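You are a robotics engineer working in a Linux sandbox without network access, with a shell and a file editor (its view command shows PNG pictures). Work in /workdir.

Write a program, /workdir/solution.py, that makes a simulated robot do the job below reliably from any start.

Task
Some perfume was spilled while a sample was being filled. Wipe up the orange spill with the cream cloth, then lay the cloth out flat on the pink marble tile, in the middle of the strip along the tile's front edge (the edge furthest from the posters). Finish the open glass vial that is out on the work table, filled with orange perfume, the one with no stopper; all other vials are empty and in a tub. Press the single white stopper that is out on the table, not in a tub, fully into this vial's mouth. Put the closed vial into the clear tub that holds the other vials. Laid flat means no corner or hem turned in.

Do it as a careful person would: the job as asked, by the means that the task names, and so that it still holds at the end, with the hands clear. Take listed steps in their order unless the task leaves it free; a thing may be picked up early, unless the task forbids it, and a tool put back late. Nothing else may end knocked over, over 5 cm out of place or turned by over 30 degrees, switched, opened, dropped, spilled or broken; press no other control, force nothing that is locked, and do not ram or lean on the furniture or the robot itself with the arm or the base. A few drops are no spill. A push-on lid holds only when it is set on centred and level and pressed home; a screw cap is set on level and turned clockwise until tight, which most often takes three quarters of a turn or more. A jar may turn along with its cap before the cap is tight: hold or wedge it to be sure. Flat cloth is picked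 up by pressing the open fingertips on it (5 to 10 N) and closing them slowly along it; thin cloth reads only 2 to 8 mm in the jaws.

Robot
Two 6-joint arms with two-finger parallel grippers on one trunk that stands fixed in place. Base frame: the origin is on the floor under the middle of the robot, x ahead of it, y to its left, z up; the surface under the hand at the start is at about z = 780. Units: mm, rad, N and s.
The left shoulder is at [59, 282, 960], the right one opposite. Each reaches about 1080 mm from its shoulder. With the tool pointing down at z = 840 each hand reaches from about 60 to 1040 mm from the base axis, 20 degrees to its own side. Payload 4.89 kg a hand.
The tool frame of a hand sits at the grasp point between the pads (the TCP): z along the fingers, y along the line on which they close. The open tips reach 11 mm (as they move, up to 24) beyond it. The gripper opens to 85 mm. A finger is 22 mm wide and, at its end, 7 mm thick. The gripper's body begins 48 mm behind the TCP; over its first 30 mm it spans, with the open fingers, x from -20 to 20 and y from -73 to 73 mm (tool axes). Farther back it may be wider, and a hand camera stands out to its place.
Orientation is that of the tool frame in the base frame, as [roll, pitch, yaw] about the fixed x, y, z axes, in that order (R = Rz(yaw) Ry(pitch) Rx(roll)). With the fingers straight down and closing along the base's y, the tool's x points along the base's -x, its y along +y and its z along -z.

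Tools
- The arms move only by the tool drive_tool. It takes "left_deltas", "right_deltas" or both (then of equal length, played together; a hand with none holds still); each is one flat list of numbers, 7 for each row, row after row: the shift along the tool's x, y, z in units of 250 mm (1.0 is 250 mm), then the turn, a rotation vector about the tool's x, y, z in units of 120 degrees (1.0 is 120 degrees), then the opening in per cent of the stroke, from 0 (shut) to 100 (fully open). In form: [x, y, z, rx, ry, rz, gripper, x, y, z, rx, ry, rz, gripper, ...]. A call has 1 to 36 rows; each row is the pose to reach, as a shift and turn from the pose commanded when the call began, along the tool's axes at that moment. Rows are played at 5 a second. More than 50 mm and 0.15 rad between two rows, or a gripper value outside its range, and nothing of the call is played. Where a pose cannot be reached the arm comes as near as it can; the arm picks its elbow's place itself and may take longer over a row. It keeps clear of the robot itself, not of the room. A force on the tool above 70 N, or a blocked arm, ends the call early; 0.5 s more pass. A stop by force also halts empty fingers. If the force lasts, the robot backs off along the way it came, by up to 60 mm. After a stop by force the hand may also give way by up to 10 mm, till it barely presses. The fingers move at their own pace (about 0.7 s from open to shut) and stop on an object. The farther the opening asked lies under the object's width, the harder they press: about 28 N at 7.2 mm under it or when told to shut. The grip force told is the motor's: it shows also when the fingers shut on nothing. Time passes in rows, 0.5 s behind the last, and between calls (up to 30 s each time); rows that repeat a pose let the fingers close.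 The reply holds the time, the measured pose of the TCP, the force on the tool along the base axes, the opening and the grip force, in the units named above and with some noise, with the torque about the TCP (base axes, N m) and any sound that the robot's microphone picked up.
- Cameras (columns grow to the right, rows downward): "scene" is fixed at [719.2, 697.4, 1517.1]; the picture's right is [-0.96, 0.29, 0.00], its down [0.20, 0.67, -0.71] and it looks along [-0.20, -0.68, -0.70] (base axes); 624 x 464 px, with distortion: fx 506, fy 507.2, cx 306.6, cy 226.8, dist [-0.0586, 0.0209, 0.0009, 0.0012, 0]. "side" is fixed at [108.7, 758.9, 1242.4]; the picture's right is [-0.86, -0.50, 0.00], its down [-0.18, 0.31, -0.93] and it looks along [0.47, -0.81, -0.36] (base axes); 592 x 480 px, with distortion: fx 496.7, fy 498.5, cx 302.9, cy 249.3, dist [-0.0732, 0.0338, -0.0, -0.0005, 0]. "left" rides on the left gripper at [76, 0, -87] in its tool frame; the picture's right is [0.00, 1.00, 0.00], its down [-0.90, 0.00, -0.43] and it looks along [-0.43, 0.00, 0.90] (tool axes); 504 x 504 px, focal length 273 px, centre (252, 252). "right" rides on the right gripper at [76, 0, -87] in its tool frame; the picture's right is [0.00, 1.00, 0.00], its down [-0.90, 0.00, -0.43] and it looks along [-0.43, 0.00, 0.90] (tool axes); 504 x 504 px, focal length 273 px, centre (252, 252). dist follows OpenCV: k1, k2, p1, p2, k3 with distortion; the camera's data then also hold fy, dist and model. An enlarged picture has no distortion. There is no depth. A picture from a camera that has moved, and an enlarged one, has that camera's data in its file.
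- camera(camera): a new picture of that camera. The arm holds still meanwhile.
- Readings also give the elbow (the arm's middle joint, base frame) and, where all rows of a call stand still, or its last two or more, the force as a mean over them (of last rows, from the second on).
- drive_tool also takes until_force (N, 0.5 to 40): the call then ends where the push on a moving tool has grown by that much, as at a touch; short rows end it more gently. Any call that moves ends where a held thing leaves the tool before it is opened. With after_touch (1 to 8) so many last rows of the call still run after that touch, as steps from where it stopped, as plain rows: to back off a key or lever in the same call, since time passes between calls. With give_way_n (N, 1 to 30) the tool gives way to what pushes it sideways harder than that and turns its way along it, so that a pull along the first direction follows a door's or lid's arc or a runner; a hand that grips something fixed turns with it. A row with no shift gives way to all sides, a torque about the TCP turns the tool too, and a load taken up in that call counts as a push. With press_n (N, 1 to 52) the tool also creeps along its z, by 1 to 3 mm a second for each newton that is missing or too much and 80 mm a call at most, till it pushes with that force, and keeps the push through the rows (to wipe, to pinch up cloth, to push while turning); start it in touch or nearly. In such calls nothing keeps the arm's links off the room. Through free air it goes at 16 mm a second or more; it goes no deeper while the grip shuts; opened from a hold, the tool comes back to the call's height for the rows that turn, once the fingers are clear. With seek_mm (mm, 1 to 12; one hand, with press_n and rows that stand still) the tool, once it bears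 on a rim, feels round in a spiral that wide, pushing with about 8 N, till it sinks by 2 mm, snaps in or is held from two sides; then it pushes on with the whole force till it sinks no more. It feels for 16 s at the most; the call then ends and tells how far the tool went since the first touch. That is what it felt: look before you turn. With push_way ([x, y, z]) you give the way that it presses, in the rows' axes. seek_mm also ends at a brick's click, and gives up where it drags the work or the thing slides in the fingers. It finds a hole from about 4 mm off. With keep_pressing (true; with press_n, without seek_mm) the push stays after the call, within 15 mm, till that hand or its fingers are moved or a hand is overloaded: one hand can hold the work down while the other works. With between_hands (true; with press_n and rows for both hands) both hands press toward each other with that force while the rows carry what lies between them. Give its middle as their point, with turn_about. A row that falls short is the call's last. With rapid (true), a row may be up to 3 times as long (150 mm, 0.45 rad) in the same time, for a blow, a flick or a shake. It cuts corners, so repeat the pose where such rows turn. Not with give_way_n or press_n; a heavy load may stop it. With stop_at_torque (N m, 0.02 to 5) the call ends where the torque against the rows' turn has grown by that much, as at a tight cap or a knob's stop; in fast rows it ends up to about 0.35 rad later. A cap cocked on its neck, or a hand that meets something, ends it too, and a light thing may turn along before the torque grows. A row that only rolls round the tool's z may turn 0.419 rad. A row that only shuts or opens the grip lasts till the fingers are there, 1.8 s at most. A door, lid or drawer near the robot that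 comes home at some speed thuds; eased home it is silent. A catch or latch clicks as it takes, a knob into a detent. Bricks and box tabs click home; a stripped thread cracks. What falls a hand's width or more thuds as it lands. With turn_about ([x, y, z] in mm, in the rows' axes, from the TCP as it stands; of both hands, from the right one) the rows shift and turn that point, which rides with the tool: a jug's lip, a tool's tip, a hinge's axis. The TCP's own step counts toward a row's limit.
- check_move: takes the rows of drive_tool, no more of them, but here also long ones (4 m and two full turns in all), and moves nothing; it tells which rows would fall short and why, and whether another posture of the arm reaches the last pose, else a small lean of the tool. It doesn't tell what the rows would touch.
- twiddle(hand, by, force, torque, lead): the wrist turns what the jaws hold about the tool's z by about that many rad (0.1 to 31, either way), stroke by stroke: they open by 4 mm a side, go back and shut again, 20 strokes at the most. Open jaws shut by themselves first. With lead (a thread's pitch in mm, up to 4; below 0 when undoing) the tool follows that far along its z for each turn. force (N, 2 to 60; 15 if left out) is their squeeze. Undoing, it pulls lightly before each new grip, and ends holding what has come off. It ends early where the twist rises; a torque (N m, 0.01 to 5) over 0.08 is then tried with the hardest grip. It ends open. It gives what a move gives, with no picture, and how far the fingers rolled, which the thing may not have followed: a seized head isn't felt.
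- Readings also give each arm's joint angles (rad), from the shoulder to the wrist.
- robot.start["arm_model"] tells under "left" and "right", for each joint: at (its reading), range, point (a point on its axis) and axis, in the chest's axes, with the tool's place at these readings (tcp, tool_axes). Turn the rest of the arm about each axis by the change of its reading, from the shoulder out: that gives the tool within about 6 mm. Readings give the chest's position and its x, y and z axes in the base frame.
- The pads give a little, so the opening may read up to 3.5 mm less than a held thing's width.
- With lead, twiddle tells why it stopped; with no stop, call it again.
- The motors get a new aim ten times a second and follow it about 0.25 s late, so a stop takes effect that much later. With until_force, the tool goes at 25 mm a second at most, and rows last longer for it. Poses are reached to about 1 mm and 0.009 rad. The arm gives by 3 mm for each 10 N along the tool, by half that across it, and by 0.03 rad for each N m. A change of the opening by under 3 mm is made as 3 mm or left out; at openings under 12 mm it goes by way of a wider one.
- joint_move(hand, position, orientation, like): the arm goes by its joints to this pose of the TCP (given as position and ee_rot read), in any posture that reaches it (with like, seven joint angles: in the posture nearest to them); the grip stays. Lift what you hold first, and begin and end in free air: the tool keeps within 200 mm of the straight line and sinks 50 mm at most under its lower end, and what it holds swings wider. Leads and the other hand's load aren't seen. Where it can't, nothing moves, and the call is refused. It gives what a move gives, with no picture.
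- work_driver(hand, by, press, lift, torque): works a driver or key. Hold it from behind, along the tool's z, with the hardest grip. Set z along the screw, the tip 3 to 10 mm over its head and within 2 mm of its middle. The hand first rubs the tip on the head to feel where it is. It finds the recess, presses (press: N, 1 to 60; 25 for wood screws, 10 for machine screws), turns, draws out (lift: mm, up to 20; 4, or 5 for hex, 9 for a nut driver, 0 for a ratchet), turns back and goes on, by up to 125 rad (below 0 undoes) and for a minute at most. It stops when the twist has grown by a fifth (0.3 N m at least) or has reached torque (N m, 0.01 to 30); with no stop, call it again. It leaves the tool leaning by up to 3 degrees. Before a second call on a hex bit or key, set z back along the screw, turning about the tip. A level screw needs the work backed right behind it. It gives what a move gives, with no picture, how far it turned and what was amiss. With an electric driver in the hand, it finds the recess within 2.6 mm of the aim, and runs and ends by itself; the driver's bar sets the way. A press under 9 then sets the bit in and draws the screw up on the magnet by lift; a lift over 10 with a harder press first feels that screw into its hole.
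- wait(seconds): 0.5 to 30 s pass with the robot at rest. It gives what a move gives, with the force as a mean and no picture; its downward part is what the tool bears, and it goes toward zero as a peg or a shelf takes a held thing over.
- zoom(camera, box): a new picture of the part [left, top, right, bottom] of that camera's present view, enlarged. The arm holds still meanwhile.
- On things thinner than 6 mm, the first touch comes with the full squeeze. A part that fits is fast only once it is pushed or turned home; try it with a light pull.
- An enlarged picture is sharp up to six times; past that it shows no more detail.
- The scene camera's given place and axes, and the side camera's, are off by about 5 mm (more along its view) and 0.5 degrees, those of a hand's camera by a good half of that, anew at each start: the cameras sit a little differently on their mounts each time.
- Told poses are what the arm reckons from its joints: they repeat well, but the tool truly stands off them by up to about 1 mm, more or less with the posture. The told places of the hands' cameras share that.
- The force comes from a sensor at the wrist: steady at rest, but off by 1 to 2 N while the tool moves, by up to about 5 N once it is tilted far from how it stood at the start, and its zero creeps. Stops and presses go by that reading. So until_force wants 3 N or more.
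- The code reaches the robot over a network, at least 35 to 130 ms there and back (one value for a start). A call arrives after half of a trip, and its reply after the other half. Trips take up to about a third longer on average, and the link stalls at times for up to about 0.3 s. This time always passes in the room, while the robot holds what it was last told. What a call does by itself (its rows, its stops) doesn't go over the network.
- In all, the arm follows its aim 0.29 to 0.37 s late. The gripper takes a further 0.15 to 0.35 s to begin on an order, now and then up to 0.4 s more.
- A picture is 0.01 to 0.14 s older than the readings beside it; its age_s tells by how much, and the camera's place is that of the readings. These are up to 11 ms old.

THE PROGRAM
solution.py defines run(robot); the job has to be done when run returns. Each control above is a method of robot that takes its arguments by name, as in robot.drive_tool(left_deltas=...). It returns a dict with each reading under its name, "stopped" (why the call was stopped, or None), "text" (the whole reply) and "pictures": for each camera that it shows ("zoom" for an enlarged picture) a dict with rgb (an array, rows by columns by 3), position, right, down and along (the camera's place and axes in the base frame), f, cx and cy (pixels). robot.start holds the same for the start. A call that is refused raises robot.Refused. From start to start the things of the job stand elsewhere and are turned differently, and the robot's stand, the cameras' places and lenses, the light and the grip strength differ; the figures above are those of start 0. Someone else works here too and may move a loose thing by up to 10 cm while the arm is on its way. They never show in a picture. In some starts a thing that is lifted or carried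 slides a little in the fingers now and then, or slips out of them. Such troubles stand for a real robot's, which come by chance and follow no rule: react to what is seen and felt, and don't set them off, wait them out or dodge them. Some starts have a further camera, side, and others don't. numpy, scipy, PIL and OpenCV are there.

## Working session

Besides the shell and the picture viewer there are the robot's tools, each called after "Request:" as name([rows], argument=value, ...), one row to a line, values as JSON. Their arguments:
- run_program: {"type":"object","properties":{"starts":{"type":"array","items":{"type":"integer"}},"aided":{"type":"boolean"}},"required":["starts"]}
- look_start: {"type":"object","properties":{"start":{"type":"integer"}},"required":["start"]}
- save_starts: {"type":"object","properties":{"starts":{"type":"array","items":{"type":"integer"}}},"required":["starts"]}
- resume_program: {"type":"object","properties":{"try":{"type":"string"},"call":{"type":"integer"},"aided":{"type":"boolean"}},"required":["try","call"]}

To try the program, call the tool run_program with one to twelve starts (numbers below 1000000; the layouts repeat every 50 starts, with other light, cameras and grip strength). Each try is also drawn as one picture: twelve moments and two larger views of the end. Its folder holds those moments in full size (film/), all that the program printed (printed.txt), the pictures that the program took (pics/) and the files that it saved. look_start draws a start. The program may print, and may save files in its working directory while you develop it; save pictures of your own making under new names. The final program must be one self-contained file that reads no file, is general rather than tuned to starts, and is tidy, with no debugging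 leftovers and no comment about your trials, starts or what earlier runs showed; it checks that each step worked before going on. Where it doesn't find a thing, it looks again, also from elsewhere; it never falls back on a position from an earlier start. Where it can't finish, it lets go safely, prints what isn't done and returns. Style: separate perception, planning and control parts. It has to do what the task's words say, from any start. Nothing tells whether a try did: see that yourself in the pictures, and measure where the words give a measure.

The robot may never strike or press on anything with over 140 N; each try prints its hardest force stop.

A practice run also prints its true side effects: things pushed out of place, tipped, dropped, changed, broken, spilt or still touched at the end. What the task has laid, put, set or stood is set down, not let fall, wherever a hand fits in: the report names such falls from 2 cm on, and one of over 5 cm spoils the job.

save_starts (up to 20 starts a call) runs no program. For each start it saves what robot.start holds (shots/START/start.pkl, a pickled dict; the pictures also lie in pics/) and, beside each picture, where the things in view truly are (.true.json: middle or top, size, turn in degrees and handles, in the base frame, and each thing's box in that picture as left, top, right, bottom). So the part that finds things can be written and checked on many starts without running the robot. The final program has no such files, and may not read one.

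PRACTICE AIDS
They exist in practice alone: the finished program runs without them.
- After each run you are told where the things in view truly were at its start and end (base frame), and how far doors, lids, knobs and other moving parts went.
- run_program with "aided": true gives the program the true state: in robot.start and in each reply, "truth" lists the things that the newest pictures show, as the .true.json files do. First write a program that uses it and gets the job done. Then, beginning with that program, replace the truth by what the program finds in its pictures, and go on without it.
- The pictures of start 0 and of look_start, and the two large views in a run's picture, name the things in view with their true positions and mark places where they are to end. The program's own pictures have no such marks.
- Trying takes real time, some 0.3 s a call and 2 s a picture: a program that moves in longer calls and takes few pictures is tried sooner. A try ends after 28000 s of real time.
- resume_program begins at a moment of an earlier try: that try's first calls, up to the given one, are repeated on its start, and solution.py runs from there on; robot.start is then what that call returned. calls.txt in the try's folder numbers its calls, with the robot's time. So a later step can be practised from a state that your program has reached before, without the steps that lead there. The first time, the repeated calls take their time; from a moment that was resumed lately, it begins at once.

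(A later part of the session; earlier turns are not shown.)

View /workdir/view/a.jpg

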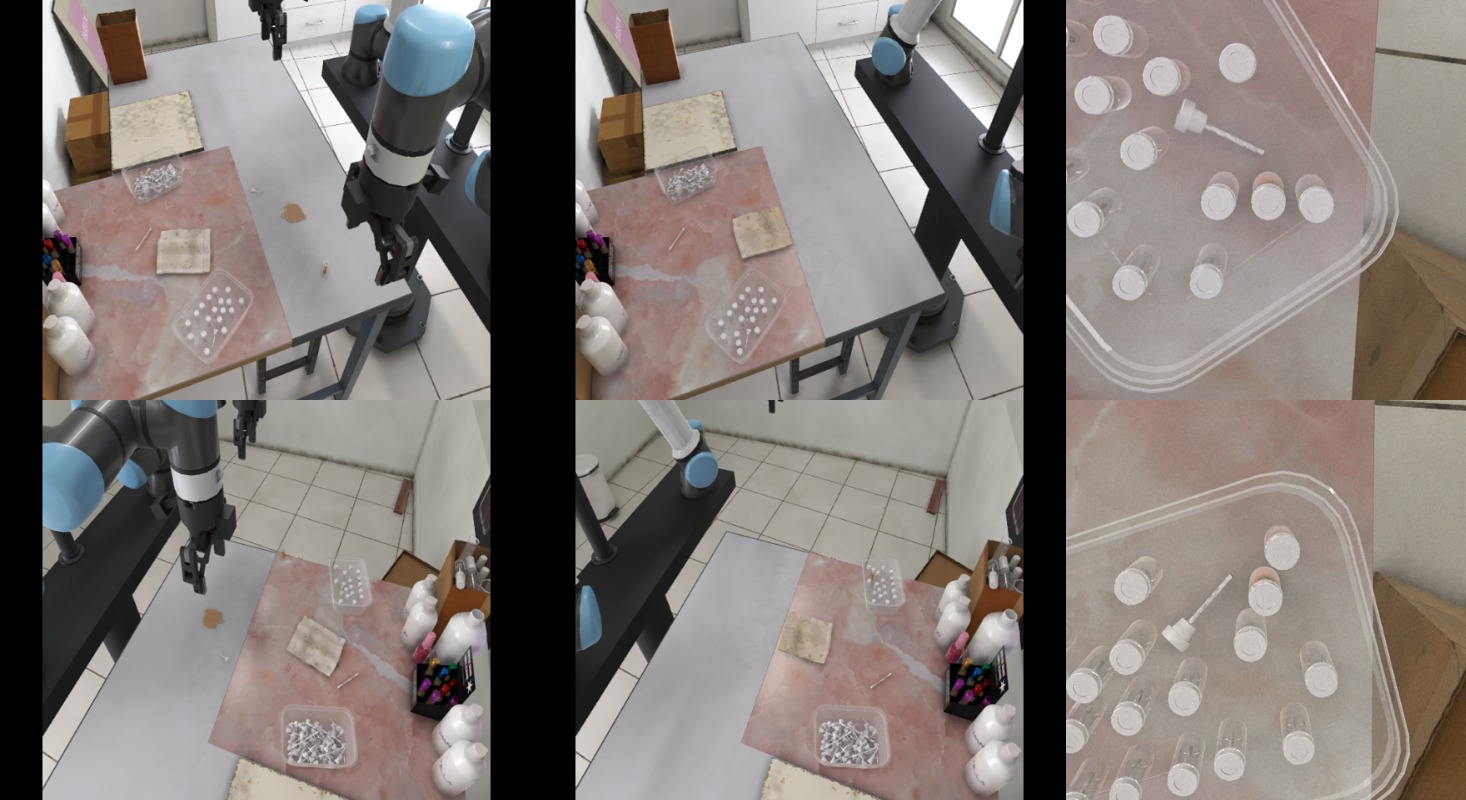

